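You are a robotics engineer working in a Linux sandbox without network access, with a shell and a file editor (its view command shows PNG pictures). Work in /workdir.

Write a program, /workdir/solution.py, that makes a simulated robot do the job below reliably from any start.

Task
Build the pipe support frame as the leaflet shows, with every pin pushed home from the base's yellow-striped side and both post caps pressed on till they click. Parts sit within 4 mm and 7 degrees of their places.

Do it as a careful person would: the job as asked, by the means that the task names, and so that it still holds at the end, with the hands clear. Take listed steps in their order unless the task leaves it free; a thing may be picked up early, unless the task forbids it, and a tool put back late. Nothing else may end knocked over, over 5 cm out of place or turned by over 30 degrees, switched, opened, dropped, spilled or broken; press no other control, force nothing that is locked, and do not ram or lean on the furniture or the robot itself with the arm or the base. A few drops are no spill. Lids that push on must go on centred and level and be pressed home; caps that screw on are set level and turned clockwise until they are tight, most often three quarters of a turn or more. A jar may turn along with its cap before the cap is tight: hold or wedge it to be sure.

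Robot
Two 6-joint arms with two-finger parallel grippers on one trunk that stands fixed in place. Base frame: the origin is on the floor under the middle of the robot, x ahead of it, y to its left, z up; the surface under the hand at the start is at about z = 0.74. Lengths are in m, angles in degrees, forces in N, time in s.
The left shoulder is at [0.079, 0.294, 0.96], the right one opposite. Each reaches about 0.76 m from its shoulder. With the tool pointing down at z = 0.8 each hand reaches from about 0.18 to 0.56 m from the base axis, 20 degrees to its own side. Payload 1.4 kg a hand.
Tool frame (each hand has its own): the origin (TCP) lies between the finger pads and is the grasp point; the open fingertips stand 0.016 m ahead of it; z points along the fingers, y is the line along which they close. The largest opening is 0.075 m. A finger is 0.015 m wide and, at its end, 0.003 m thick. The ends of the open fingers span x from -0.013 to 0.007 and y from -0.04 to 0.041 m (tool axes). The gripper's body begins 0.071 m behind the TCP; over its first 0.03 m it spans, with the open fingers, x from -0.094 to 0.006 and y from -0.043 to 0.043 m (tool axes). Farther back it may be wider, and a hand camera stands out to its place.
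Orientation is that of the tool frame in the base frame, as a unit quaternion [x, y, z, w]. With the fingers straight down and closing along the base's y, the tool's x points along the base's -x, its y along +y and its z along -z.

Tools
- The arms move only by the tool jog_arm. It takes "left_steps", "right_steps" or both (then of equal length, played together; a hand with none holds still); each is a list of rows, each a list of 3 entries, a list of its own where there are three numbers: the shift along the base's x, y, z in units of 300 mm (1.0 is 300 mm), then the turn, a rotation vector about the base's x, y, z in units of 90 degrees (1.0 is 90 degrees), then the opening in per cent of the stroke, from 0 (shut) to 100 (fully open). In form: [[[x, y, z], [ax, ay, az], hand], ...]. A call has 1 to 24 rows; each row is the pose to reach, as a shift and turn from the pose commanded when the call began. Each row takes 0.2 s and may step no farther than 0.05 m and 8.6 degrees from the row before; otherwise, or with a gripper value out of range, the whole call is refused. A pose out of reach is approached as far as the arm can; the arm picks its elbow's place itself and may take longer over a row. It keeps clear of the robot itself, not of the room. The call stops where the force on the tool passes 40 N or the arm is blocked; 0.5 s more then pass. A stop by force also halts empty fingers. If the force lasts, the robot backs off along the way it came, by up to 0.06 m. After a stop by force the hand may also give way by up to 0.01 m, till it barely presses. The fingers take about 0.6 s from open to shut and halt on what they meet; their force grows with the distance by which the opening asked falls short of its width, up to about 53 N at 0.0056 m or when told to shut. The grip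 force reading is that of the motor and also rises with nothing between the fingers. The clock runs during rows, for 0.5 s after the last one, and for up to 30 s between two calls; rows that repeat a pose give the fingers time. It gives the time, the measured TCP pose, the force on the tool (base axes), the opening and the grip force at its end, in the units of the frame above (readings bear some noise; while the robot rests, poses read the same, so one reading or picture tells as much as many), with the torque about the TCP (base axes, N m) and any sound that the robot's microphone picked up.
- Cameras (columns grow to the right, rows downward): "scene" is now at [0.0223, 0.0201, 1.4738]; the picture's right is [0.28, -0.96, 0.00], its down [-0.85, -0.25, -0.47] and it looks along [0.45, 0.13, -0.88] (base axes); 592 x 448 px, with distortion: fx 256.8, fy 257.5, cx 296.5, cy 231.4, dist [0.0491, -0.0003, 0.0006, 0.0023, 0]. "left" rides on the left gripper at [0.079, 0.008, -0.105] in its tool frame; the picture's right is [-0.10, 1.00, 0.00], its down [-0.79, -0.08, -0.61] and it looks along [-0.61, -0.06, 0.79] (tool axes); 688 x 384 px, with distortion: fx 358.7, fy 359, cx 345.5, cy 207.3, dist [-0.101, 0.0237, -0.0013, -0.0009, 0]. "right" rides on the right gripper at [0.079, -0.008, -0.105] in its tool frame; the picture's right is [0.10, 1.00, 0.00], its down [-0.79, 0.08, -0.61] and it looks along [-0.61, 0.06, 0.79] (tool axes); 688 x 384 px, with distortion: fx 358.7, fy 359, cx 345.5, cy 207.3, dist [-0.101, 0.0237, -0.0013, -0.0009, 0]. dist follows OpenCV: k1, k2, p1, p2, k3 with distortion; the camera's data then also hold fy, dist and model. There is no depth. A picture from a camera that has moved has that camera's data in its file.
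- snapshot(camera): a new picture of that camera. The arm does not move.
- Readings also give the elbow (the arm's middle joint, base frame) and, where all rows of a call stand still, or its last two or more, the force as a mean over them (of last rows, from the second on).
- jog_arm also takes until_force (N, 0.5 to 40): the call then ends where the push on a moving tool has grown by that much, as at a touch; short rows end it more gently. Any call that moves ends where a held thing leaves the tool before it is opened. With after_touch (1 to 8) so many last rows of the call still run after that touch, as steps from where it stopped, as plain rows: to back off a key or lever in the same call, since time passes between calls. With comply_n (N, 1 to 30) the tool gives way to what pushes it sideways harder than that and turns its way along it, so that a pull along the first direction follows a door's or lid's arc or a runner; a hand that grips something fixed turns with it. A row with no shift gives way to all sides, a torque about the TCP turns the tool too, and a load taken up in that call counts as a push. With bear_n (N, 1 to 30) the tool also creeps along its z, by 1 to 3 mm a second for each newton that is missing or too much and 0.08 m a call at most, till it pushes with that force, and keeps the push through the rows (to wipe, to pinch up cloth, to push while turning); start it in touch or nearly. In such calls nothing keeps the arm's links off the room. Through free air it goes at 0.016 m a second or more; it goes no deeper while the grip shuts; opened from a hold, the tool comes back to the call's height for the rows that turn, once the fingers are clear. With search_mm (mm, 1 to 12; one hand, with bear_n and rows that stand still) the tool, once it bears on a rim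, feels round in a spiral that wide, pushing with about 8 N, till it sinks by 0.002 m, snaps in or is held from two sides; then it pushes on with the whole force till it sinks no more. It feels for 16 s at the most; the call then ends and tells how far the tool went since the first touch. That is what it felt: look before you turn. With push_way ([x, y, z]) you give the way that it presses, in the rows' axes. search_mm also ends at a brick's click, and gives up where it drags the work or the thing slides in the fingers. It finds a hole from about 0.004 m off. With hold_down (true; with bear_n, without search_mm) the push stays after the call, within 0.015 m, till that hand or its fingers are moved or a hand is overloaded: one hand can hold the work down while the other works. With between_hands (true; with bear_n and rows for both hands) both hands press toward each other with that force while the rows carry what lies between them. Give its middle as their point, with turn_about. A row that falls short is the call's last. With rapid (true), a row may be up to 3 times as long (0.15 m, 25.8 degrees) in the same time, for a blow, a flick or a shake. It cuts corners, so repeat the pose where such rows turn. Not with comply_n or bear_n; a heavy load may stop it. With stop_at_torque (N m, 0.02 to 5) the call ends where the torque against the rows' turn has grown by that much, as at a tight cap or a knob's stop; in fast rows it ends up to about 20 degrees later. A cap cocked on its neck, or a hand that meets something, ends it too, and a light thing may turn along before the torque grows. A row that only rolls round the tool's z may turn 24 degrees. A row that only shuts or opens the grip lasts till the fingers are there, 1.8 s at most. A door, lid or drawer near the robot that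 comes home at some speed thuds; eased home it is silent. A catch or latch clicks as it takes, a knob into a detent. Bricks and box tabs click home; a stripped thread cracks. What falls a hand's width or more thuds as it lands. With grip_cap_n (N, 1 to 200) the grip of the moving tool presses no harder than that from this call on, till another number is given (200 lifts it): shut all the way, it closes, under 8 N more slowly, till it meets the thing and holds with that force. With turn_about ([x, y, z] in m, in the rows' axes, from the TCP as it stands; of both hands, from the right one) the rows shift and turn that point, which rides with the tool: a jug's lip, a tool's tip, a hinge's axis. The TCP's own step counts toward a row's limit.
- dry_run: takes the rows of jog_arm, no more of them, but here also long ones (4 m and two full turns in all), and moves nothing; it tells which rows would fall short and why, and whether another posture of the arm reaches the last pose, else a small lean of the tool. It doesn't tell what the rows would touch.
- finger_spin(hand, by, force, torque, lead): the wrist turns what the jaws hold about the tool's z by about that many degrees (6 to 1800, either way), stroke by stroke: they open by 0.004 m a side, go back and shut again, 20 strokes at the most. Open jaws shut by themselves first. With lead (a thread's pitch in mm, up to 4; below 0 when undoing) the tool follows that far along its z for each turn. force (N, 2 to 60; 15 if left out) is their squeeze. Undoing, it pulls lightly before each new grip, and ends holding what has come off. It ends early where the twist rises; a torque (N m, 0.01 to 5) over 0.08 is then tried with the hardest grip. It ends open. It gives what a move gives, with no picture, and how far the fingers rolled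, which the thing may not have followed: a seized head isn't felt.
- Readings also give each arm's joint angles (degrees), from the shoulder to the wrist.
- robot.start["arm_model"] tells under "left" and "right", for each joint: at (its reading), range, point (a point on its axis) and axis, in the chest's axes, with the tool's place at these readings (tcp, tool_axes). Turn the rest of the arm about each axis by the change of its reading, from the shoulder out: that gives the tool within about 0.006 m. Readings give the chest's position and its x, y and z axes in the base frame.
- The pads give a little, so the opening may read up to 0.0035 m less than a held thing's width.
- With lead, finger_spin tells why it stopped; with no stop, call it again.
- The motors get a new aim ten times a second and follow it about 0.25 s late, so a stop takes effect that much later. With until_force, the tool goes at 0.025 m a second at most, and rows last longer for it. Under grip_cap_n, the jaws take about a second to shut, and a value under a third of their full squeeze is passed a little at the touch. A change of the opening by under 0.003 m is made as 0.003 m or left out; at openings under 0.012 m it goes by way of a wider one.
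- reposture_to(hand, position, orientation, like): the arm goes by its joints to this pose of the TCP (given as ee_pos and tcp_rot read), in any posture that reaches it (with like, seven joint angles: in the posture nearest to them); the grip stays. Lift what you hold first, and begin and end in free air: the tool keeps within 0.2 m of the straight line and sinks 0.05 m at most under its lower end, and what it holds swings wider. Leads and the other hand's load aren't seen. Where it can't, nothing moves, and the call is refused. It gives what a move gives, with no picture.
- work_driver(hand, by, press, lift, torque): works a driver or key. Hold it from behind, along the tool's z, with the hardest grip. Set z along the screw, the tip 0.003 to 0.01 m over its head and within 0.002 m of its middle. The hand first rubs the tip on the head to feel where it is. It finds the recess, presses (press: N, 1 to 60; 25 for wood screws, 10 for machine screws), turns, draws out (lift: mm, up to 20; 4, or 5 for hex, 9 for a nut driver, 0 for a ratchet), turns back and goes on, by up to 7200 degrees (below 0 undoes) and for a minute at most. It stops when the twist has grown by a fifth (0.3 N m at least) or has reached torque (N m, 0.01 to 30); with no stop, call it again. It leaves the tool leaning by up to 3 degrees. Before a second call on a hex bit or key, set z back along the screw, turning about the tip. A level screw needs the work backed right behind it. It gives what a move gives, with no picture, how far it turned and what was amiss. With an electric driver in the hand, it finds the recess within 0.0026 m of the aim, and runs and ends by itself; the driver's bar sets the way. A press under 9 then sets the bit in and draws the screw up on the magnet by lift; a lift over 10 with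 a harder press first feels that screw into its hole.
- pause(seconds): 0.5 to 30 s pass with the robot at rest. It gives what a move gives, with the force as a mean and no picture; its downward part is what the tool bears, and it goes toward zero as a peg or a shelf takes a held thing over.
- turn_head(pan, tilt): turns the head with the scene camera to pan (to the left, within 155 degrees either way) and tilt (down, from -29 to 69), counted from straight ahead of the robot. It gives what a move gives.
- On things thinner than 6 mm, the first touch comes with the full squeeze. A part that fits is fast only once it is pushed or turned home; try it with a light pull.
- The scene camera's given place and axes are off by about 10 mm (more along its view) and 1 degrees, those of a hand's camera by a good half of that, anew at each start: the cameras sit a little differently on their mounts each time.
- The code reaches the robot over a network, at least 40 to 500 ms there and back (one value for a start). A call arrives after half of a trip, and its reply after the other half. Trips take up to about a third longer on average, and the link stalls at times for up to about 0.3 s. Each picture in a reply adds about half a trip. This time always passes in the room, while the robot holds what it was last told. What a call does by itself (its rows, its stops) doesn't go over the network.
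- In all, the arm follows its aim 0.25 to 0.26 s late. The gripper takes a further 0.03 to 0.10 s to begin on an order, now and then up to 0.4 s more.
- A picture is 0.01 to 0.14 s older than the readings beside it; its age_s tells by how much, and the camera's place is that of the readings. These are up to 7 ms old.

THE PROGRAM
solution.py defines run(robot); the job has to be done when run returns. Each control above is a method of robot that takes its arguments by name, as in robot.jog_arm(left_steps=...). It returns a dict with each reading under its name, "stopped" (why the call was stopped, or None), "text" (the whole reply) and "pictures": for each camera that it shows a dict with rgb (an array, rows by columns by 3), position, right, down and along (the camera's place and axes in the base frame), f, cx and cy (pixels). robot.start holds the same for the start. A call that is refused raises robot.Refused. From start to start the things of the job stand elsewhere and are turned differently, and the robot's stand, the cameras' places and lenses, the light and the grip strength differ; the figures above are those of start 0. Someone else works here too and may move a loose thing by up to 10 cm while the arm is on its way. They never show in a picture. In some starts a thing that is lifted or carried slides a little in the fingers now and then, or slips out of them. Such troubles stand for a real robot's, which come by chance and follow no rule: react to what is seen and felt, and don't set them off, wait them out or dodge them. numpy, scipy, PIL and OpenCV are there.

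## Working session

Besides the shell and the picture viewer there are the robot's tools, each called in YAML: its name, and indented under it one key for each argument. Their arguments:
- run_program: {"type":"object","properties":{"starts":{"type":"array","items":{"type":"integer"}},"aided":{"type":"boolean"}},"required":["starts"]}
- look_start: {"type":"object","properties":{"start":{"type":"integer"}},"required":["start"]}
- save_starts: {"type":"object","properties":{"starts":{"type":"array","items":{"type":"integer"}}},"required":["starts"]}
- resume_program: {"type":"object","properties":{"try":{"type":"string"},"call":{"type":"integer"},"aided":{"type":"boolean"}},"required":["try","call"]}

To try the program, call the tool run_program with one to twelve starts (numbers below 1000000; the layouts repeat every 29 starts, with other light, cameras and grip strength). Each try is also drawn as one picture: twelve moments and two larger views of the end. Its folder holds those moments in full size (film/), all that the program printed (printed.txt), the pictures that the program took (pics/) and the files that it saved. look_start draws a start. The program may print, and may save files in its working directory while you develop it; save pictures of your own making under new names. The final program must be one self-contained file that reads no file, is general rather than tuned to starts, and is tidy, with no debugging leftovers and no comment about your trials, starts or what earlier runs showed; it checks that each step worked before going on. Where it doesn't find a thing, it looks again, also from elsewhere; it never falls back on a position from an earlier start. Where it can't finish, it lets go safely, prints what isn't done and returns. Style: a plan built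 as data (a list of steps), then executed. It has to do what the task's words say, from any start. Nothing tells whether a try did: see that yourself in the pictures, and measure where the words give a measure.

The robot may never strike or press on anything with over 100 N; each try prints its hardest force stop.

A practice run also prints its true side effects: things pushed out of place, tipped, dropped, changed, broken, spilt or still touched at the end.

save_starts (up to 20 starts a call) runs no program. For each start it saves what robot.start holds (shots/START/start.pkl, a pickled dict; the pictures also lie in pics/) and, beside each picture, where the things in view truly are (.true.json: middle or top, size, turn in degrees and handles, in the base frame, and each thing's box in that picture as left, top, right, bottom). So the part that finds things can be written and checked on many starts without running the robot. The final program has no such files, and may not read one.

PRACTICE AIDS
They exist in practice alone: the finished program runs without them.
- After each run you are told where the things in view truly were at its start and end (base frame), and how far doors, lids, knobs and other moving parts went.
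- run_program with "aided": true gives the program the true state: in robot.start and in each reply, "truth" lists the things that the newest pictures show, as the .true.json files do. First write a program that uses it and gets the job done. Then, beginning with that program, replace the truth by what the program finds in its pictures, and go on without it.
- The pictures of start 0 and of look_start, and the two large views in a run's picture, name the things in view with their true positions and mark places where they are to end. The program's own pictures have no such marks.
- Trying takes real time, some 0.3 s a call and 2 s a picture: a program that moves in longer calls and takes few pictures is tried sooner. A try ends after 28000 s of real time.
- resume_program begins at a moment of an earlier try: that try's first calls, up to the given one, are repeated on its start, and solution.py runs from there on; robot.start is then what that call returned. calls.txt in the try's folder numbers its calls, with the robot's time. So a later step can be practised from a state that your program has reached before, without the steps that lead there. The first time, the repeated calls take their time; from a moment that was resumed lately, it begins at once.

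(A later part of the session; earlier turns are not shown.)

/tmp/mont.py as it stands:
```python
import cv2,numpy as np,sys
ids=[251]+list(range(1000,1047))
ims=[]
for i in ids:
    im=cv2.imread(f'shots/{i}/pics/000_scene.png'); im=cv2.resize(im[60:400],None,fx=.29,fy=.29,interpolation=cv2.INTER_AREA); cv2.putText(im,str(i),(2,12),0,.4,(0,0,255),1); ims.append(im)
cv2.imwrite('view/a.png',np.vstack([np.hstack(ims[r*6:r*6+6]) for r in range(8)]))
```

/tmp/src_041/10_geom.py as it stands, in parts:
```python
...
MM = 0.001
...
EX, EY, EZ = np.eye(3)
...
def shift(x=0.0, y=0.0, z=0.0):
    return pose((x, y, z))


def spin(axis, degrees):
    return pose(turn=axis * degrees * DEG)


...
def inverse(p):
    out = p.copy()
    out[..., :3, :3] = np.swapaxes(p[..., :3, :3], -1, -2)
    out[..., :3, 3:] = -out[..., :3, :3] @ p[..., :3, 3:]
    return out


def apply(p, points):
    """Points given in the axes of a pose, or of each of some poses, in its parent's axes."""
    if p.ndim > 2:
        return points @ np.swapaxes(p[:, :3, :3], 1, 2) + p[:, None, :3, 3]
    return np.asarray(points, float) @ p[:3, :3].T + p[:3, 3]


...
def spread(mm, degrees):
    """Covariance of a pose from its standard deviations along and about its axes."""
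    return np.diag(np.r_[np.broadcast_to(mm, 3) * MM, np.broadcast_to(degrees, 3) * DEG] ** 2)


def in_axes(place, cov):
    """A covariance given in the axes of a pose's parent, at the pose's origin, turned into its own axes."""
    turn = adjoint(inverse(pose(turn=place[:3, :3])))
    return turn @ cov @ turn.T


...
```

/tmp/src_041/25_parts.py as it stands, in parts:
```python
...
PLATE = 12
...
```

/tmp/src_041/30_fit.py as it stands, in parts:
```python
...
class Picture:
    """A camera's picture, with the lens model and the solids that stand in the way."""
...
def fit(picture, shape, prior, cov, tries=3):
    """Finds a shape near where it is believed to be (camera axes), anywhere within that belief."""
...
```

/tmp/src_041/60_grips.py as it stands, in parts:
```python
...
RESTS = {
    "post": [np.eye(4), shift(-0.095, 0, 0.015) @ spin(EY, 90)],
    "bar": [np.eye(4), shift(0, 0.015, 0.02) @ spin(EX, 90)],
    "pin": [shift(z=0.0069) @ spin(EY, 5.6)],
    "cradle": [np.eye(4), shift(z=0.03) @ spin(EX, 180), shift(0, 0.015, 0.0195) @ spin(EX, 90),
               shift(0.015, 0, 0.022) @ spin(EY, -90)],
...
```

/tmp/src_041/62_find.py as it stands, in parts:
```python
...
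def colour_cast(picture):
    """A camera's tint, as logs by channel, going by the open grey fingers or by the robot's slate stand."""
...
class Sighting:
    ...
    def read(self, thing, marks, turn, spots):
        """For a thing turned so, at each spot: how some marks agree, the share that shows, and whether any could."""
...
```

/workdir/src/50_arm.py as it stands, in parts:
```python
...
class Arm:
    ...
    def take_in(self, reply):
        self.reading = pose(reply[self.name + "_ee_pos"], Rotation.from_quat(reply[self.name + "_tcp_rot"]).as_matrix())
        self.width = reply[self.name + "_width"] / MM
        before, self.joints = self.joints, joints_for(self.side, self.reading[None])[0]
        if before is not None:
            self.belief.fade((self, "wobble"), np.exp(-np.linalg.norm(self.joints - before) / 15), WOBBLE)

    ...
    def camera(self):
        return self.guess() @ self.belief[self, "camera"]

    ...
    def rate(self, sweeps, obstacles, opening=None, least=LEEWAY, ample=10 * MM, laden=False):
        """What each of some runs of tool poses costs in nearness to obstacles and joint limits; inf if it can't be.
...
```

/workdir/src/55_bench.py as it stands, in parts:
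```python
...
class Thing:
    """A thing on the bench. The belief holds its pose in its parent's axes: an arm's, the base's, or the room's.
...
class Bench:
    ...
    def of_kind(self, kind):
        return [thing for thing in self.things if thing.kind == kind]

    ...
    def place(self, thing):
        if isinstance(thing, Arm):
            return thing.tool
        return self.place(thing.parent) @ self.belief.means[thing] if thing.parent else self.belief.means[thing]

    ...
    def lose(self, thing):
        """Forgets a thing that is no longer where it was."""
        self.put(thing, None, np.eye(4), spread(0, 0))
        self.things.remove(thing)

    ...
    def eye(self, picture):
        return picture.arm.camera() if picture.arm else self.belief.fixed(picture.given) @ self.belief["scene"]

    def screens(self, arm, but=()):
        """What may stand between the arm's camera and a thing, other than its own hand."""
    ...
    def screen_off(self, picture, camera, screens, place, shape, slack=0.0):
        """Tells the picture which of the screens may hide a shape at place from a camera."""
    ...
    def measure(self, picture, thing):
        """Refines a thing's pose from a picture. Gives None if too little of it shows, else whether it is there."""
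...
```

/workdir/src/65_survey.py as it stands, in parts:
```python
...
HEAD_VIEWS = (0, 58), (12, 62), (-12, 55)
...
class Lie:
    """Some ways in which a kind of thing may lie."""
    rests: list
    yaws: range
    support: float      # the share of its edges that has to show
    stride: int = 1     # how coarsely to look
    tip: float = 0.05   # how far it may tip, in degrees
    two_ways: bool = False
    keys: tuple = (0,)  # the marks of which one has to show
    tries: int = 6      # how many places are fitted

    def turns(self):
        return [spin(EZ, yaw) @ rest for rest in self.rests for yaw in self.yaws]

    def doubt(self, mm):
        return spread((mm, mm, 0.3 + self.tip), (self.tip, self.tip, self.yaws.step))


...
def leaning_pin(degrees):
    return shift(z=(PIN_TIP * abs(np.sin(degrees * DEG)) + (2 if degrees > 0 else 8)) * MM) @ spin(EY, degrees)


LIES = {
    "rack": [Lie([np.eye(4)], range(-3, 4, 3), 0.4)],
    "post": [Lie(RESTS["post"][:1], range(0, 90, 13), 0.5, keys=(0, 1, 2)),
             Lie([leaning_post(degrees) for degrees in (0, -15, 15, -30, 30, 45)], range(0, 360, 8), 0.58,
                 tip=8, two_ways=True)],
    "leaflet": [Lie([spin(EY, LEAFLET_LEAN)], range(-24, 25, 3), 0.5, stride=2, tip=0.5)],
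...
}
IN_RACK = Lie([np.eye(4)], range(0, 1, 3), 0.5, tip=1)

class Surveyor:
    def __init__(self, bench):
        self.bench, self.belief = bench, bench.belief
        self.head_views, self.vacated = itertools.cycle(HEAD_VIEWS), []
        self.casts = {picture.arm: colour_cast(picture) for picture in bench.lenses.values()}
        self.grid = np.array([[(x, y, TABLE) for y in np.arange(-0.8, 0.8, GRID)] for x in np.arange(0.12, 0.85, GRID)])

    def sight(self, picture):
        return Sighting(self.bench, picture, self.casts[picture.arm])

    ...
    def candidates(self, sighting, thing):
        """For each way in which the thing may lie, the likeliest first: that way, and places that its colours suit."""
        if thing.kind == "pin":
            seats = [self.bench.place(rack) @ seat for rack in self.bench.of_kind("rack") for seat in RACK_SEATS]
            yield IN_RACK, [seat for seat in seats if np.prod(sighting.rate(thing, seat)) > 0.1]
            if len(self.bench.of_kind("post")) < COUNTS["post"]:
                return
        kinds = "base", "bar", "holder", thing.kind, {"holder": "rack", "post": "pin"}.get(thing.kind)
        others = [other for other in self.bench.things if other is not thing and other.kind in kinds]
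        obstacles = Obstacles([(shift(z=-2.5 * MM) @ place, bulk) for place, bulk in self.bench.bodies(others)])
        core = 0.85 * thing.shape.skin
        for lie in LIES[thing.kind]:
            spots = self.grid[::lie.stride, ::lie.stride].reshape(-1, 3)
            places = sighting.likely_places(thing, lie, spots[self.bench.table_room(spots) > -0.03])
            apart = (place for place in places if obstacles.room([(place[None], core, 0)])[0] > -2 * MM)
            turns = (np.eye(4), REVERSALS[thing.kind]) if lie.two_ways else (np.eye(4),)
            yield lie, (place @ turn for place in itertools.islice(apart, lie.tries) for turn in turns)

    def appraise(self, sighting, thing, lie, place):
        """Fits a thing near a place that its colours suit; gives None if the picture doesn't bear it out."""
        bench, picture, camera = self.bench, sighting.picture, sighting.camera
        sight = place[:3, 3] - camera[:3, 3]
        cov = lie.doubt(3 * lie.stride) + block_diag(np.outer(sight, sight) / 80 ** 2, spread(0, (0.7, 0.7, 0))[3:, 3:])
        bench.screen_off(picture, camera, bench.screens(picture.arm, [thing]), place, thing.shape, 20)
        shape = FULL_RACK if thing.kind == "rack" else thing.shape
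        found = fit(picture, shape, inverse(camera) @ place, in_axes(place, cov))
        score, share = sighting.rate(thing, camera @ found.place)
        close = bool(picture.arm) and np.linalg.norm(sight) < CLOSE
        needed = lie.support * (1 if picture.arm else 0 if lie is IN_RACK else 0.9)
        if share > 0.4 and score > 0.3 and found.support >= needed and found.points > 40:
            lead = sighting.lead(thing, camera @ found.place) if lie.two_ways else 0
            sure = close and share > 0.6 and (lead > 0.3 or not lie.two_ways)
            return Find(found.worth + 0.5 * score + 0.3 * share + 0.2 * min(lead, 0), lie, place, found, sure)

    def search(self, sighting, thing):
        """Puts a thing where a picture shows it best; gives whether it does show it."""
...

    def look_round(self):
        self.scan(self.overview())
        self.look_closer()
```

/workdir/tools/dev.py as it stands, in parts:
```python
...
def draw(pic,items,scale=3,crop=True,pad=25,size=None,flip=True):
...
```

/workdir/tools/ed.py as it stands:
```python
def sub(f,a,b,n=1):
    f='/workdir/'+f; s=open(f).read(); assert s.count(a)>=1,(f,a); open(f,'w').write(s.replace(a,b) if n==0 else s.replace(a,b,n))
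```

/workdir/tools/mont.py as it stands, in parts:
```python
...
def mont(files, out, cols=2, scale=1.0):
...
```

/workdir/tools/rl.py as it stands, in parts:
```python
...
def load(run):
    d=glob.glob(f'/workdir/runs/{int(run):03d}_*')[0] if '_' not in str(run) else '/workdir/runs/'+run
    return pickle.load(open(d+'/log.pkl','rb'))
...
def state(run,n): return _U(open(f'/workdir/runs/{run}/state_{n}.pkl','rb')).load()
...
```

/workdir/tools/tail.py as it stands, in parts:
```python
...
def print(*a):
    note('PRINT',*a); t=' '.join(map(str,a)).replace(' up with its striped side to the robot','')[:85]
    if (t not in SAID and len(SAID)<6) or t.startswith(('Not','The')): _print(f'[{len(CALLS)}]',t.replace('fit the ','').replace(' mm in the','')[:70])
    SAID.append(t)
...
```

View /workdir/view/a.png

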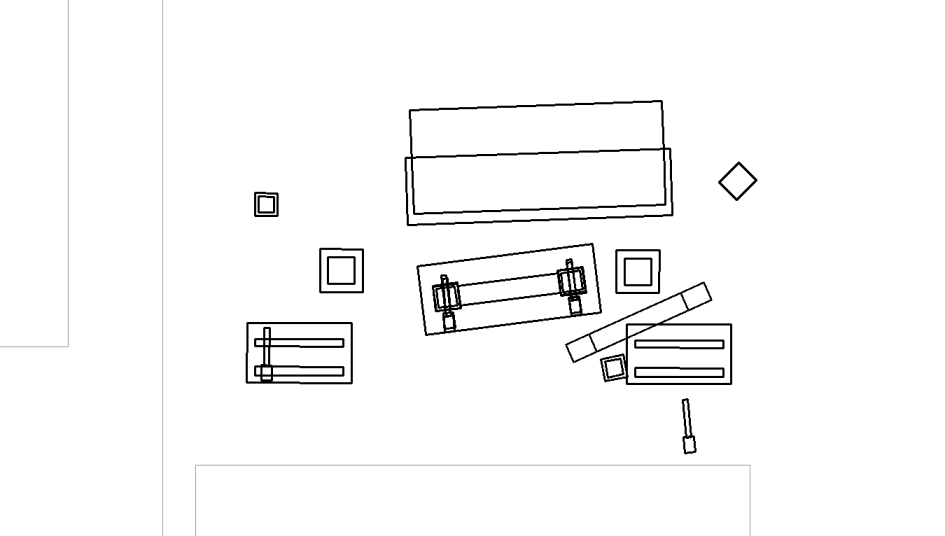

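```bash
cd /workdir; ls runs/042_start373/pics | grep png | sed -n '/^8[0-9][0-9]/p' | head -8; ls runs/042_start377/pics | grep png | sed -n '/^12[0-9][0-9]/p' | head -40 | tr '\n' ' '; cat tools/mont.py tools/flip.py
```

```text
801_left.png
813_right.png
816_right.png
825_right.png
847_scene.png
849_left.png
851_left.png
853_left.png
1202_right.png 1205_right.png 1215_right.png 1218_right.png 1221_right.png 1231_right.png 1258_scene.png 1261_right.png 1263_right.png 1265_right.png 1267_right.png 1270_right.png 1273_left.png 1275_left.png 1278_left.png 1280_left.png 1282_left.png 1284_left.png 1287_left.png 1289_left.png 1294_left.png 1298_left.png import sys, cv2, numpy as np
def mont(files, out, cols=2, scale=1.0):
    ims=[cv2.imread(f) if isinstance(f,str) else f for f in files]
    ims=[cv2.resize(i,None,fx=scale,fy=scale,interpolation=cv2.INTER_CUBIC if scale>1 else cv2.INTER_AREA) for i in ims]
    h=max(i.shape[0] for i in ims); w=max(i.shape[1] for i in ims)
    rows=(len(ims)+cols-1)//cols
    M=np.zeros((rows*h,cols*w,3),np.uint8)
    for k,i in enumerate(ims):
        r,c=divmod(k,cols); M[r*h:r*h+i.shape[0],c*w:c*w+i.shape[1]]=i
        if isinstance(files[k],str): cv2.putText(M,'/'.join(files[k].split('/')[-3:])[-34:],(c*w+3,r*h+12),0,0.4,(0,255,255),1)
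    cv2.imwrite(out,M)
if __name__=='__main__':
    mont(sys.argv[4:],sys.argv[1],int(sys.argv[2]),float(sys.argv[3]))
import sys; sys.path.insert(0,'tools')
from scn import *
rng=np.random.default_rng(int(sys.argv[1])); kind=sys.argv[2]
def trial(rest):
    B,_=state('031_start321',975); b=B.bench
    for a in b.arms:
        if a.load: b.lose(a.load)
        a.joints=a.command=a.solve(a.parking); a.width=75
    slot=[s for s in B.slots if s.kind==kind][-1]; i=B.slots.index(slot)
    for s in B.slots[i:]:
        if s.part: b.lose(s.part); s.part=None
    while True:
        P=shift(rng.uniform(.22,.68),rng.uniform(-.5,.42),TABLE)@spin(EZ,rng.uniform(0,360))@RESTS[kind][rest]
        part=Thing(kind)
        if b.obstacles().room([(P[None]@shift(z=0),part.shape.skin[apply(P,part.shape.skin)[:,2]>TABLE+.012],0)])[0]>0.011: break
    b.put(part,None,P,spread(1,1)); log=[]
    def take(g): log.append(f'{g.arm.name[0]}{g.hold//len(ALL_ROUND)}/{ALL_ROUND[g.hold%len(ALL_ROUND)]}'); B.g=g
    def set_down(arm,place): b.put(part,None,place,spread(1,1)); log.append('t%.0f'%np.degrees(np.arccos(place[2,2].clip(-1,1))))
    B.take=take; B.set_down=set_down; B.close_on=lambda g:log.append('drag'); b.look=lambda *a:None
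    for a in b.arms: a.glide=a.set_grip=lambda *a,**k:None; a.withdraw=lambda:None
    t=time.time()
    try: B.fetch(slot)
    except Setback as e: log.append('FAIL '+str(e))
    print(kind,rest,(P[:2,3]*1000).round(),*log,'%.0fs'%(time.time()-t),flush=True)
for rest in range(1,len(RESTS[kind])):
    for k in range(8): trial(rest)
```

```bash
cd /workdir; tools/py tools/mont.py view/a.png 2 0.8 runs/042_start373/pics/849_left.png runs/042_start373/pics/851_left.png runs/042_start377/pics/1258_scene.png runs/042_start377/pics/1263_right.png
```

```text
(no output)
```

View /workdir/view/a.png

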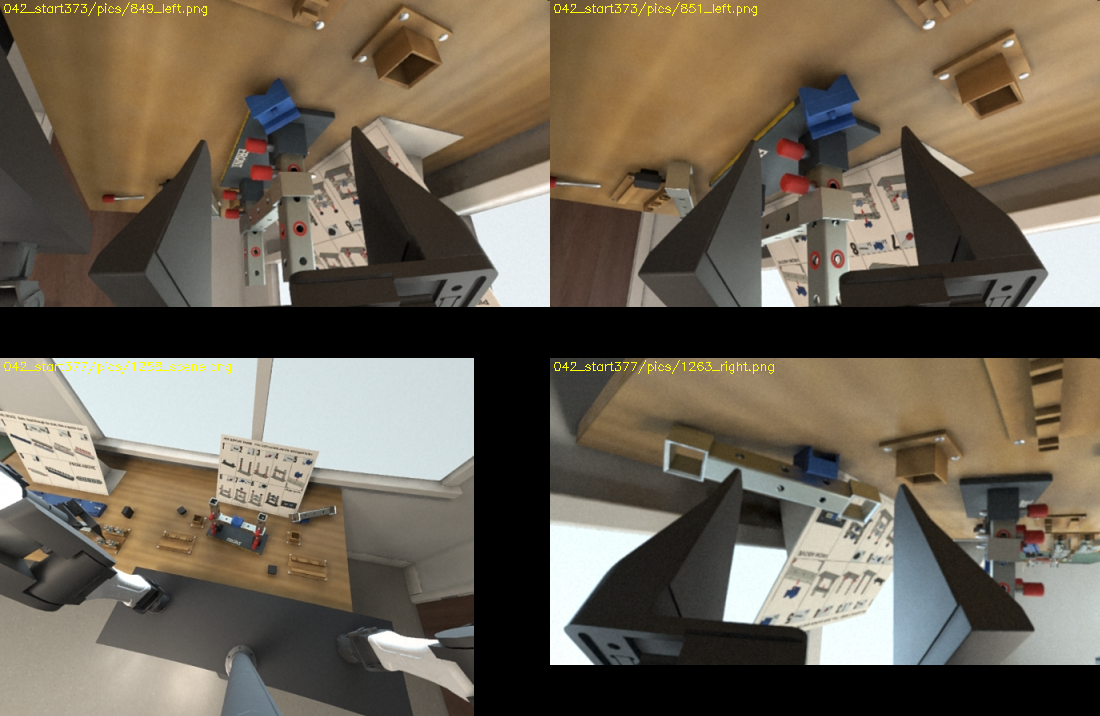

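```bash
cd /workdir; sed -n 60,183p src/30_fit.py; cat tools/svlog.py
```

```text
        self.pixels = self.pixels_at(place)
        along = unit(picture.project(apply(place, self.at + 1e-4 * tangent[keep])) - self.pixels)
        self.normal = along[:, ::-1] * [1, -1]
        outward = picture.project(apply(place, self.at + 1e-4 * out[keep])) - self.pixels
        self.normal *= np.where((outward * self.normal).sum(1) < 0, -1, 1)[:, None]
        self.flaw = 0.25 ** 2 + (0.15 * MM * picture.focal[0] / apply(place, self.at)[:, 2]) ** 2
        self.weight = self.trust / (0.5 ** 2 + self.flaw * np.bincount(self.edge)[self.edge] / 2)

    def pixels_at(self, place):
        return self.picture.project(apply(place, self.at))

    def offsets(self, place):
        """How far each point moves along its normal, in pixels, if the shape stands at place."""
        return ((self.pixels_at(place) - self.pixels) * self.normal).sum(1)

    def jacobian(self):
        return np.column_stack([self.offsets(nudge(self.place, 1e-5 * e)) for e in np.eye(6)]) / 1e-5

    def profiles(self, reach):
        """Edge strength (about 1 for a plain edge) along each point's normal, every half pixel."""
        steps = np.arange(-reach - 0.5, reach + 1, 0.5)
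        line = self.pixels[:, None] + steps[None, :, None] * self.normal[:, None]
        along = self.normal[:, None, ::-1] * [1, -1]
        before, middle, after = (self.picture.sample(line + k * along) for k in (-1.5, 0, 1.5))
        colour = (before + middle + after) / 3
        inward = colour[:, :-2] - colour[:, 2:]
        cued = np.maximum((inward * CUES[self.cue][:, None]).sum(2), 0)
        slope = np.where(self.cue[:, None] == ANY, np.linalg.norm(inward, axis=2), cued)
        askew = np.linalg.norm(after - before, axis=2)[:, 1:-1] / 3
        straight = slope ** 2 / (slope ** 2 + 2 * askew ** 2 + 1e-6)
        scale = 3.0 + 0.05 * colour[:, 1:-1].mean(2)
        return steps[1:-1], slope, slope * straight / scale

    def candidates(self, reach, count=4):
        """The strongest edges across each point: their offsets in pixels and their merits in 0..1."""
        steps, slope, strength = self.profiles(reach)
        low, mid, high = slope[:, :-2], slope[:, 1:-1], slope[:, 2:]
        peaks = np.where((mid >= low) & (mid > high), strength[:, 1:-1], 0)
        where = steps[1:-1] + 0.25 * (high - low) / np.maximum(2 * mid - low - high, 1e-6)
        best = np.argsort(-peaks, axis=1)[:, :count]
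        peaks = np.take_along_axis(peaks, best, 1)
        merit = peaks ** 2 / (peaks ** 2 + 0.6 ** 2) * (peaks / (peaks[:, :1] + 1e-6)) ** 0.25
        return np.where(peaks > 0, np.take_along_axis(where, best, 1), 1e3), merit


@dataclass
class Fit:
    """A fitted pose, what the picture says about it (info, pull), and the share of its edges that show.

    Its freedom is the log of the number of unlike poses among which it was sought.
    """
    place: np.ndarray
    info: np.ndarray = field(default_factory=lambda: np.zeros((6, 6)))
    pull: np.ndarray = field(default_factory=lambda: np.zeros(6))
    support: float = 0.0
    points: int = 0
    surprise: float = 0.0
    freedom: float = 0.0

    @property
    def worth(self):
        return self.support - 0.004 * self.surprise


def settle(picture, shape, start, prior, cov, reaches=(6, 3, 2.5)):
    """Draws a shape's edges onto the picture's, from `start`, against a prior belief (prior, cov).

    Blur and glare make outlines swell or shrink, so a seventh unknown stands for that.
    """
    place = start
    for reach in reaches:
        outline = Outline(picture, shape, place)
        if len(outline.at) < 8:
            return Fit(start)
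        found, merit = outline.candidates(reach)
        jacobian = np.column_stack([outline.jacobian(), outline.trust == 1])
        stiffness = np.linalg.inv(block_diag(cov, outline.flaw.mean()))
        back, step = np.r_[step_between(place, prior), 0], np.zeros(7)
        leeway = np.minimum((jacobian[:, :6] @ cov * jacobian[:, :6]).sum(1, keepdims=True), reach ** 2 / 4 - 1)
        for part in (1, 0.5, 0.25, 0.1, 0, 0):
            match = merit * np.exp(-0.5 * (found - (jacobian @ step)[:, None]) ** 2 / (0.8 ** 2 + part * leeway))
            share = match / (match.sum(1, keepdims=True) + 0.15)
            info = (jacobian.T * (outline.weight * share.sum(1))) @ jacobian
            pull = jacobian.T @ (outline.weight * (share * np.where(share > 0, found, 0)).sum(1))
            step = np.linalg.solve(info + stiffness, pull + stiffness @ back)
        place = nudge(place, step[:6])
    hits = (merit * np.exp(-0.5 * (found - (jacobian @ step)[:, None]) ** 2)).max(1)
    off = step_between(prior, place)
    swell = info[:6, 6] / (info[6, 6] + stiffness[6, 6])
    info, pull = info[:6, :6] - np.outer(swell, info[6, :6]), pull[:6] - swell * pull[6]
    return Fit(place, info, pull - info @ step[:6], np.average(hits, weights=outline.trust), len(hits),
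               off @ stiffness[:6, :6] @ off)


def fit(picture, shape, prior, cov, tries=3):
    """Finds a shape near where it is believed to be (camera axes), anywhere within that belief."""
    outline = Outline(picture, shape, prior)
    if len(outline.at) < 8:
        return Fit(prior)
    root = np.linalg.cholesky(cov)
    moves = outline.jacobian() @ root
    _, sizes, ways = np.linalg.svd(moves / np.sqrt(len(moves)), full_matrices=False)
    if sizes[0] < 1.2:
        return settle(picture, shape, prior, prior, cov)
    reach = int(np.clip(3.5 * np.linalg.norm(moves, axis=1).max(), 6, 70))
    steps, _, strength = outline.profiles(reach)
    merit = (strength ** 2 / (strength ** 2 + 1.0)).astype(np.float32)
    rng = np.random.default_rng(0)
    draws = np.vstack([np.zeros(6), rng.normal(size=(2500, 6)) * 1.3 * np.minimum(sizes / 2, 1)]) @ ways
    rows = np.arange(len(moves))
    for blur in np.geomspace(max(sizes[0] / 3, 1.0), 1.0, 4):
        soft = cv2.GaussianBlur(cv2.dilate(merit, np.ones((1, 2 * int(blur) + 1))), (0, 1), 2 * blur)
        index = np.clip(np.rint((draws @ moves.T - steps[0]) * 2).astype(int), 0, len(steps) - 1)
        score = soft[rows, index] @ outline.trust / outline.trust.sum() - 0.003 * (draws ** 2).sum(1)
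        kept = []
        for i in np.argsort(-score)[:400]:
            if all(np.linalg.norm(ways @ (draws[i] - other) * sizes) > 1.5 * blur for other in kept):
                kept.append(draws[i])
                if len(kept) == 10:
                    break
        jitter = rng.normal(size=(120, 6)) * np.minimum(0.7 * blur / sizes, 0.6) @ ways
        draws = (np.array(kept)[:, None] + np.vstack([np.zeros(6), jitter])).reshape(-1, 6)
    fits = [settle(picture, shape, nudge(prior, root @ draw), prior, cov) for draw in kept[:tries]]
    return replace(max(fits, key=lambda found: found.worth), freedom=np.log(np.maximum(sizes, 1)).sum())
# dev: trace of the survey; report against the truth when aided
_rate=Sighting.rate; RATED=[0,0]
def rate(self,thing,place):
    r=_rate(self,thing,place); RATED[:]=r; return r
Sighting.rate=rate
_fit=fit; LASTFIT=[None]
def fit(*a,**k):
    LASTFIT[0]=_fit(*a,**k); return LASTFIT[0]
_appraise=Surveyor.appraise; TRIED=[]
def appraise(self,s,thing,lie,place):
    r=_appraise(self,s,thing,lie,place); f=LASTFIT[0]
    TRIED.append((f.worth+.5*RATED[0]+.3*RATED[1],f'{xyz(place)} y{heading(place):.0f} t{np.degrees(np.arccos(place[2,2].clip(-1,1))):.0f} n{f.points} sup {f.support:.2f} sur {f.surprise:.0f} col {RATED[0]:.2f} sh {RATED[1]:.2f} {"ok" if r else "no"}'))
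    return r
Surveyor.appraise=appraise
_search=Surveyor.search
def search(self,s,thing):
    TRIED.clear(); old=thing in self.bench.things; r=_search(self,s,thing)
    if r or old or TRIED: note('  search',s.picture.call+1,thing.kind,'old' if old else 'new','FOUND c%d'%thing.credit if r else 'none',' | '.join(t for _,t in sorted(TRIED,reverse=True)[:2]))
    return r
Surveyor.search=search
_review=Surveyor.review
def review(self,s,thing):
    c=thing.credit; P=self.bench.place(thing); _review(self,s,thing)
    if thing.credit<c: note('  review',thing.kind,xyz(P),c,'->',thing.credit,np.round(_rate(s,thing,P),2))
Surveyor.review=review
traced(Surveyor,'peer_at',lambda s,sh,p:f'{[k for k,v in SHAPES.items() if v is sh][0]} {xyz(p)}')
def report(bench):
    T=[]
    for n,k,r in CALLS[::-1]:
        for t in r.get('truth',[]):
            if t['name'] in KIND and not any(u['name']==t['name'] and np.linalg.norm(np.subtract(u['centre'],t['centre']))<.015 for u in T): T.append(t)
    if not T: return
    out=[]; used=set(); mid=lambda th:apply(bench.place(th),EZ*MID[th.kind])
    off=np.median([min((t['centre']-mid(th) for t in T if KIND[t['name']]==th.kind),key=np.linalg.norm,default=np.zeros(3)) for th in bench.things if th.kind in MID],axis=0)
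    for th in bench.things:
        if th.kind in MID:
            P=bench.place(th); c=mid(th)+off; d,i=min([(np.linalg.norm(t['centre']-c),i) for i,t in enumerate(T) if KIND[t['name']]==th.kind],default=(9,0))
            if d>.03: out.append(f'FALSE {th.kind} {c.round(2).tolist()}'); continue
            used.add(i); per={'base':360,'post':90,'bar':180,'cradle':180,'cap':90,'pin':360}[th.kind]
            dy=wrap(heading(P)-90*(th.kind=='pin')-T[i]['yaw'],per); tilt=np.degrees(np.arccos(P[2,0 if th.kind=='pin' else 2].clip(-1,1)))
            if d>.006 or abs(dy)>4 or abs(tilt-T[i]['tilt'])>4: out.append(f'{th.kind} d{d/MM:.0f} y{dy:.0f} t{tilt:.0f}/{T[i]["tilt"]}')
    out+=[f'MISS {KIND[t["name"]]} {np.round(t["centre"],2).tolist()}' for i,t in enumerate(T) if i not in used]
    out+=[f'{k}:{len(bench.of_kind(k))}' for k in COUNTS if len(bench.of_kind(k))!=COUNTS[k]]+([f'unsure {u}'] if 0<len(u:=[t.kind for t in bench.things if t.credit<1])<6 else [])
    R=[bench.place(t)[:2,3] for t in bench.of_kind('rack')]
    out+=[f'FALSE holder {xyz(bench.place(h))}' for h in bench.of_kind('holder') if min(np.linalg.norm(np.abs(bench.place(h)[:2,3]-r)-[.13,.066]) for r in R)>.006]
    _print('survey',(off/MM).round(0),sum(n=='snapshot' for n,_,_ in CALLS),'pics','; '.join(out)); note('survey',out)
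```

```bash
cd /workdir; cat > /tmp/e.py <<'E'
import sys; sys.path.insert(0,'tools')
from ed import sub
sub('src/65_survey.py','''IN_RACK = ''','''# The ways to lie on something low, such as the base's plate, or with one end on it. They show only from close by.
HEAPED = {kind: [Lie([shift(z=PLATE * MM) @ spin(EY, tilt) @ rest for tilt in tilts], range(0, 360, step), support,
                     tip=8, tries=12) for rest in RESTS[kind]]
          for kind, tilts, step, support in (("bar", (4, 12), 5, 0.66), ("cradle", (0,), 15, 0.65),
                                             ("cap", (0,), 15, 0.8), ("pin", (0, -15), 10, 0.65))}
IN_RACK = ''')
sub('src/65_survey.py','''        for lie in LIES[thing.kind]:
''','''        for lie in LIES[thing.kind] + (HEAPED.get(thing.kind, []) if sighting.picture.arm else []):
''')
E
tools/py /tmp/e.py; tools/build.sh; cat >> tools/rl.py <<'E'
def sighting_at(b,L,i):
    """sighting of logged snapshot call i (1-based) with the arms as they stood then"""
    C=L['calls']; bench=b.bench; r=[c[2] for c in C[:i] if 'left_ee_pos' in c[2]][-1]
    for a in bench.arms: a.take_in(r); a.command=a.joints
    name=C[i-1][1]['camera']; arm={'scene':None,'left':bench.arms[0],'right':bench.arms[1]}[name]
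    p=Picture(C[i-1][2]['pictures'][name],arm); bench.lenses[name]=p
    if arm:
        for t in bench.things:
            if t.credit>0 and t.kind!='leaflet': bench.measure(p,t)
    sv=Surveyor(bench); sv.casts[arm]=colour_cast(p); return sv,sv.sight(p)
E
cat > /tmp/a.py <<'E'
exec(open('tools/rl.py').read())
import time,copy
run,n,kind,a,z=sys.argv[1],int(sys.argv[2]),sys.argv[3],int(sys.argv[4]),int(sys.argv[5])
L=load(run); ims=[]
for i in range(a,z):
    if L['calls'][i-1][0]!='snapshot' or L['calls'][i-1][1]['camera']=='scene': continue
    b,loc=state(run,n)
    for t in b.bench.of_kind(kind):
        if t.credit<1: b.bench.lose(t)
    sv,s=sighting_at(b,L,i); th=Thing(kind); t0=time.time()
    old=sv.appraise; T=[]
    def app(s,th,lie,place):
        r=old(s,th,lie,place)
        if r: T.append((round(r.worth,2),round(r.found.support,2),lie.tip,[j for j,l in enumerate(LIES[kind]+HEAPED[kind]) if l is lie][0]))
        return r
    sv.appraise=app
    ok=sv.search(s,th)
    if ok:
        P=b.bench.place(th); print(i,th.credit,(apply(P,EZ*.015)*1000).round(),(P[:3,2]*100).round(),(P[:3,0]*100).round(),'%.0fs'%(time.time()-t0),sorted(T)[::-1][:4])
        s.picture.blockers=[]; ims.append(draw(s.picture,[(th.shape,inverse(b.bench.eye(s.picture).mean)@P)],scale=2,flip=False,pad=15))
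    else: print(i,'none','%.0fs'%(time.time()-t0))
from mont import mont
if ims: mont(ims[:6],'view/a.png',3)
E
tools/py /tmp/a.py 042_start373 1000 cradle 1002 1030 2>&1 | grep -v Deprec; cp view/a.png view/b.png;  tools/py /tmp/a.py 042_start377 1257 bar 1195 1258 2>&1 | grep -v Deprec
```

```text
1005 1 [386.  94. 760.] [-20. -24. -95.] [ 66.  68. -31.] 10s [(np.float64(1.63), np.float64(0.89), 8, 5), (np.float64(1.62), np.float64(0.89), 8, 5), (np.float64(1.62), np.float64(0.89), 8, 5), (np.float64(1.62), np.float64(0.88), 8, 5)]
1007 1 [384.  95. 761.] [-20. -24. -95.] [ 66.  68. -31.] 11s [(np.float64(1.66), np.float64(0.95), 8, 5), (np.float64(1.66), np.float64(0.95), 8, 5), (np.float64(1.65), np.float64(0.95), 8, 5), (np.float64(1.65), np.float64(0.95), 8, 5)]
1009 1 [385.  96. 762.] [-20. -24. -95.] [ 66.  68. -31.] 10s [(np.float64(1.67), np.float64(0.96), 8, 5), (np.float64(1.67), np.float64(0.96), 8, 5)]
1011 1 [385.  95. 761.] [-20. -24. -95.] [-66. -68.  31.] 11s [(np.float64(1.62), np.float64(0.89), 8, 5), (np.float64(1.59), np.float64(0.87), 8, 5), (np.float64(1.57), np.float64(0.87), 8, 5), (np.float64(1.57), np.float64(0.86), 8, 5)]
1015 none 1s
1017 none 2s
1019 none 3s
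1021 none 2s
1024 1 [384.  96. 761.] [-21. -23. -95.] [-65. -69.  31.] 11s [(np.float64(1.51), np.float64(0.91), 8, 5), (np.float64(1.51), np.float64(0.91), 8, 5), (np.float64(1.51), np.float64(0.89), 8, 5), (np.float64(1.51), np.float64(0.89), 8, 5)]
1026 1 [385.  96. 762.] [-21. -23. -95.] [-66. -69.  31.] 10s [(np.float64(1.63), np.float64(0.89), 8, 5), (np.float64(1.63), np.float64(0.89), 8, 5), (np.float64(1.6), np.float64(0.89), 8, 5), (np.float64(1.6), np.float64(0.89), 8, 5)]
1029 1 [385.  95. 761.] [-21. -24. -95.] [ 66.  68. -32.] 9s [(np.float64(1.59), np.float64(0.86), 8, 5), (np.float64(1.59), np.float64(0.86), 8, 5), (np.float64(1.54), np.float64(0.86), 8, 5), (np.float64(1.54), np.float64(0.86), 8, 5)]
1200 1 [ 674. -197.  747.] [45. 13. 89.] [ 68.  60. -43.] 41s [(np.float64(1.26), np.float64(0.7), 8, 2)]
1202 1 [ 677. -205.  768.] [25.  1. 97.] [ 75.  63. -20.] 42s [(np.float64(1.25), np.float64(0.7), 8, 2), (np.float64(1.17), np.float64(0.67), 8, 2), (np.float64(1.16), np.float64(0.79), 8, 2), (np.float64(1.03), np.float64(0.67), 8, 2)]
1204 1 [ 629. -227.  757.] [31.  4. 95.] [ 91. -32. -28.] 18s [(np.float64(1.35), np.float64(0.73), 8, 2), (np.float64(1.35), np.float64(0.7), 8, 2), (np.float64(1.34), np.float64(0.74), 8, 2), (np.float64(1.34), np.float64(0.69), 8, 2)]
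1206 none 22s
1208 1 [ 646. -167.  767.] [36.  9. 93.] [ 91.  19. -37.] 19s [(np.float64(1.36), np.float64(0.72), 8, 2)]
1211 none 8s
1213 none 6s
1216 none 6s
1218 none 3s
1220 none 6s
1222 none 12s
1225 0 [838. 266. 774.] [41. -1. 91.] [ 91. -10. -40.] 13s [(np.float64(1.16), np.float64(0.73), 8, 2)]
1227 none 9s
1232 0 [ 850. -451.  775.] [42. -0. 91.] [ 53. -81. -25.] 21s [(np.float64(1.27), np.float64(0.67), 8, 2), (np.float64(1.02), np.float64(0.69), 8, 2)]
1236 none 22s
1238 none 10s
1242 none 41s
1245 1 [ 845. -243.  766.] [50.  1. 86.] [ 86.  -5. -50.] 30s [(np.float64(1.09), np.float64(0.69), 8, 2)]
1247 none 16s
1249 none 10s
1251 1 [ 648. -194.  768.] [39. 11. 91.] [ 79.  48. -39.] 7s [(np.float64(1.26), np.float64(0.89), 8, 2)]
1253 none 22s
1255 none 19s
1257 none 13s
```

View /workdir/view/a.png

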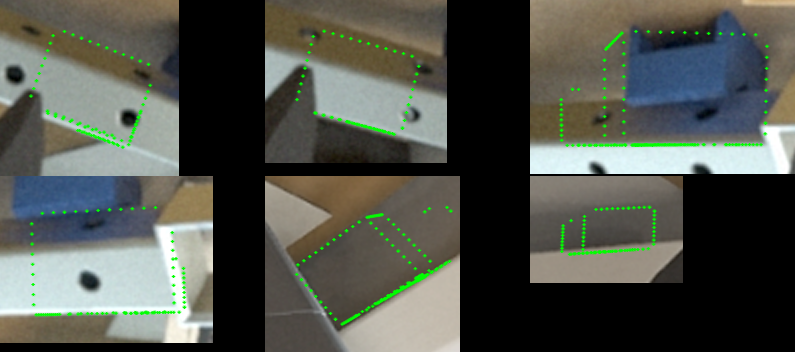

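```bash
cd /workdir; grep -n "def draw" -A16 tools/dev.py; grep -n "def bar_shape" -A22 src/25_parts.py; grep -n "HEAPED" -A4 solution.py | head -20
```

```text
10:def draw(pic,items,scale=3,crop=True,pad=25,size=None,flip=True):
11-    im=cv2.resize(pic.rgb[:,:,::-1],None,fx=scale,fy=scale,interpolation=cv2.INTER_CUBIC)
12-    im=(255*(im/255.)**0.8).astype(np.uint8); allp=[]
13-    for k,(shape,place) in enumerate(items):
14-        o=Outline(pic,shape,place); allp.append(o.pixels)
15-        for p in o.pixels: cv2.circle(im,tuple(int(round(v)) for v in ((p+.5)*scale-.5)*8),8 if scale>=2 else 4,[(0,255,0),(255,0,255),(0,255,255),(255,255,0)][k%4],-1,cv2.LINE_AA,3)
16-    A=np.vstack(allp) if allp else []
17-    if crop and len(A):
18-        lo=np.maximum(A.min(0)-pad,0)*scale; hi=(A.max(0)+pad)*scale
19-        im=im[int(lo[1]):int(hi[1]),int(lo[0]):int(hi[0])]
20-    if size: 
21-        s=min(size[0]/im.shape[1],size[1]/im.shape[0]); im=cv2.resize(im,None,fx=s,fy=s,interpolation=cv2.INTER_AREA)
22-    return im[::-1,::-1].copy() if flip else im
23-def mmdeg(s): return np.r_[s[:3]/MM,s[3:]/DEG]
67:def bar_shape():
68-    """Origin under the middle, x along the bar."""
69-    s = Shape(3.5, ((-80, 80), (-15, 15), (0, BAR_HEIGHT)), *[square(x, 20, 0, BAR_HEIGHT) for x in (-POST_X, POST_X)])
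70-    s.solids.append(box((-80, 80), (-15, 15), (0, BAR_HEIGHT)))
71-    for x in (-POST_X, POST_X):
72-        s.tube((x, 0), 20, 16.2, 0, BAR_HEIGHT)
73-        s.frame((x, 0), 20, BAR_HEIGHT, 1)
74-        s.frame((x, 0), 16.2, BAR_HEIGHT, 1, -1)
75-        s.frame((x, 0), 20, 0, -1)
76-        s.uprights((x, 0), 20, 0, BAR_HEIGHT)
77-    for side in (-1, 1):
78-        s.line((-80, side * 15, BAR_HEIGHT), (80, side * 15, BAR_HEIGHT), EZ, side * EY, 3)
79-        s.line((-80, side * 15, 0), (80, side * 15, 0), -EZ, side * EY, 3)
80-    for x in (-50, 0, 50):
81-        s.circle((x, 0, BAR_HEIGHT), EZ, HOLE, DARKER)
82-        for side in (-1, 1):
83-            s.circle((x, side * 15, BAR_HEIGHT / 2), side * EY, HOLE)
84-    return s
85-
86-
87-def pin_shape():
88-    """Origin in the middle of its length, x towards the tip."""
89-    s = Shape(1.5, ((-PIN_TIP, PIN_HEAD), (-8, 8), (-8, 8)), ((PIN_HEAD, PIN_TIP), (-4, 4), (-4, 4)))
1916:HEAPED = {kind: [Lie([shift(z=PLATE * MM) @ spin(EY, tilt) @ rest for tilt in tilts], range(0, 360, step), support,
1917-                     tip=8, tries=12) for rest in RESTS[kind]]
1918-          for kind, tilts, step, support in (("bar", (4, 12), 5, 0.66), ("cradle", (0,), 15, 0.65),
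1919-                                             ("cap", (0,), 15, 0.8), ("pin", (0, -15), 10, 0.65))}
1920-IN_RACK = Lie([np.eye(4)], range(0, 1, 3), 0.5, tip=1)
--
1963:        for lie in LIES[thing.kind] + (HEAPED.get(thing.kind, []) if sighting.picture.arm else []):
1964-            spots = self.grid[::lie.stride, ::lie.stride].reshape(-1, 3)
1965-            places = sighting.likely_places(thing, lie, spots[self.bench.table_room(spots) > -0.03])
1966-            apart = (place for place in places if obstacles.room([(place[None], core, 0)])[0] > -2 * MM)
1967-            turns = (np.eye(4), REVERSALS[thing.kind]) if lie.two_ways else (np.eye(4),)
```

```bash
cd /workdir; cat > /tmp/b.py <<'E'
exec(open('tools/rl.py').read())
from mont import mont
L=load('042_start377'); ims=[]
for i in (1200,1204,1208):
    b,loc=state('042_start377',1257)
    sv,s=sighting_at(b,L,i); th=Thing('bar'); R=[]
    for yaw in range(-85,-50,8):
      for roll in range(-90,90,30):
        for tilt in (-10,10):
            place=shift(.606,-.226,.778)@spin(EZ,yaw)@spin(EY,tilt)@spin(EX,roll)@shift(z=-.015)
            b.bench.screen_off(s.picture, s.camera, b.bench.screens(s.picture.arm, [th]), place, th.shape, 20)
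            f=fit(s.picture,th.shape,inverse(s.camera)@place,in_axes(place,spread(10,(10,10,6))))
            R.append((f.support,f.points,yaw,roll,tilt,s.camera@f.place))
    R.sort(key=lambda r:-r[0]*(r[1]>100)); P=R[0][-1]
    print(i,[ (round(r[0],2),*r[1:5]) for r in R[:3]],(apply(P,EZ*.015)*1000).round(),(P[:3,:3].T*100).round().tolist(),np.round(s.rate(th,P),2).tolist())
    s.picture.blockers=[]; ims.append(draw(s.picture,[(th.shape,inverse(s.camera)@P)],scale=2,flip=True,pad=15))
mont(ims,'view/a.png',2,.7)
E
tools/py /tmp/b.py 2>&1 | grep -v Deprec
```

```text
1200 [(np.float64(0.72), 415, -53, 30, 10), (np.float64(0.72), 415, -61, 30, 10), (np.float64(0.72), 416, -53, 60, 10)] [ 616. -228.  778.] [[49.0, -87.0, -11.0], [75.0, 35.0, 56.0], [-45.0, -36.0, 82.0]] [0.73, 0.62]
1204 [(np.float64(0.76), 392, -69, 30, -10), (np.float64(0.76), 392, -53, 30, 10), (np.float64(0.76), 393, -53, 60, 10)] [ 615. -227.  779.] [[49.0, -86.0, -11.0], [73.0, 34.0, 59.0], [-47.0, -37.0, 80.0]] [0.89, 0.59]
1208 [(np.float64(0.71), 269, -61, 30, 10), (np.float64(0.71), 269, -53, 30, 10), (np.float64(0.71), 269, -61, 30, -10)] [ 616. -228.  779.] [[48.0, -87.0, -10.0], [75.0, 35.0, 57.0], [-46.0, -35.0, 82.0]] [1.0, 0.34]
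```

View /workdir/view/a.png

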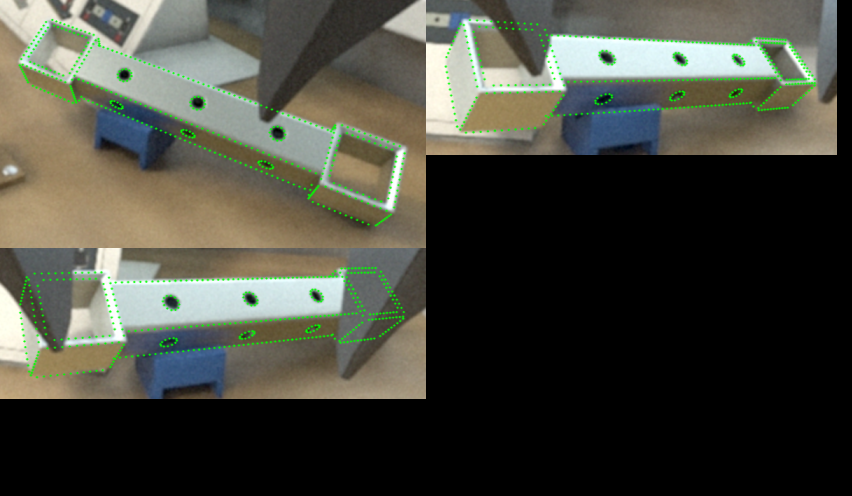

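```bash
cd /workdir; cat > /tmp/e.py <<'E'
import sys; sys.path.insert(0,'tools')
from ed import sub
s=open('src/65_survey.py').read()
a=s.index('# The ways to lie on something low'); z=s.index('IN_RACK = ')
s=s[:a]+'''HEAPED = {
    "bar": [Lie([heaped(spin(EY, 8) @ spin(EX, roll) @ shift(z=-0.015), 34)], range(0, 360, 6), 0.66, stride=2,
                tip=10, edges=200) for roll in (0, -45, 45, 90)],
    "cradle": [Lie([heaped(rest)], range(0, 360, 15), 0.68, tip=8, tries=12) for rest in RESTS["cradle"]],
    "cap": [Lie([heaped(rest)], range(0, 360, 15), 0.85, tip=8, edges=90) for rest in RESTS["cap"]],
    "pin": [Lie([heaped(RESTS["pin"][0]), heaped(leaning_pin(-15))], range(0, 360, 10), 0.65, tip=8, edges=90)],
}
'''+s[z:]
open('src/65_survey.py','w').write(s)
sub('src/65_survey.py','''    tries: int = 6      # how many places are fitted
''','''    tries: int = 6      # how many places are fitted
    edges: int = 40     # how many points of its edges have to be in view
''')
sub('src/65_survey.py','''LIES = {
''','''def heaped(rest, height=PLATE):
    """A way to lie on something low, such as the base's plate, where a part may come to rest after a fall."""
    return shift(z=height * MM) @ rest


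LIES = {
''')
sub('src/65_survey.py','found.points > 40:','found.points > lie.edges:')
sub('src/65_survey.py','(HEAPED.get(thing.kind, []) if sighting.picture.arm else [])','(HEAPED.get(thing.kind, []) if self.upset and sighting.picture.arm else [])')
sub('src/65_survey.py','''        self.head_views, self.vacated = itertools.cycle(HEAD_VIEWS), []
''','''        self.head_views, self.vacated, self.upset = itertools.cycle(HEAD_VIEWS), [], False
''')
sub('src/65_survey.py','''    def look_round(self):
''','''    def look_round(self):
        """Takes stock anew after a setback, in which a part may have fallen."""
        self.upset = True
''')
E
tools/py /tmp/e.py; tools/build.sh; sed -i 's/sv=Surveyor(bench); sv.casts/sv=Surveyor(bench); sv.upset=True; sv.casts/' tools/rl.py; sed -i 's/T.append((round(r.worth,2),round(r.found.support,2),lie.tip,/T.append((float(round(r.worth,2)),float(round(r.found.support,2)),r.found.points,/; s/sorted(T)\[::-1\]\[:4\]/sorted(T)[::-1][:2]/' /tmp/a.py; tools/py /tmp/a.py 042_start377 1257 bar 1195 1258 2>&1 | grep -v Deprec
```

```text
1200 none 20s
1202 none 19s
1204 none 10s
1206 none 10s
1208 none 9s
1211 none 5s
1213 none 4s
1216 none 5s
1218 none 3s
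1220 none 4s
1222 none 7s
1225 none 7s
1227 none 5s
1232 0 [ 810. -453.  793.] [42. -0. 91.] [ 39. -90. -18.] 10s [(1.24, 0.71, 215, 2), (1.02, 0.68, 225, 2)]
1236 none 11s
1238 none 4s
1242 none 16s
1245 none 11s
1247 none 6s
1249 none 5s
1251 none 4s
1253 none 10s
1255 none 8s
1257 none 6s
```

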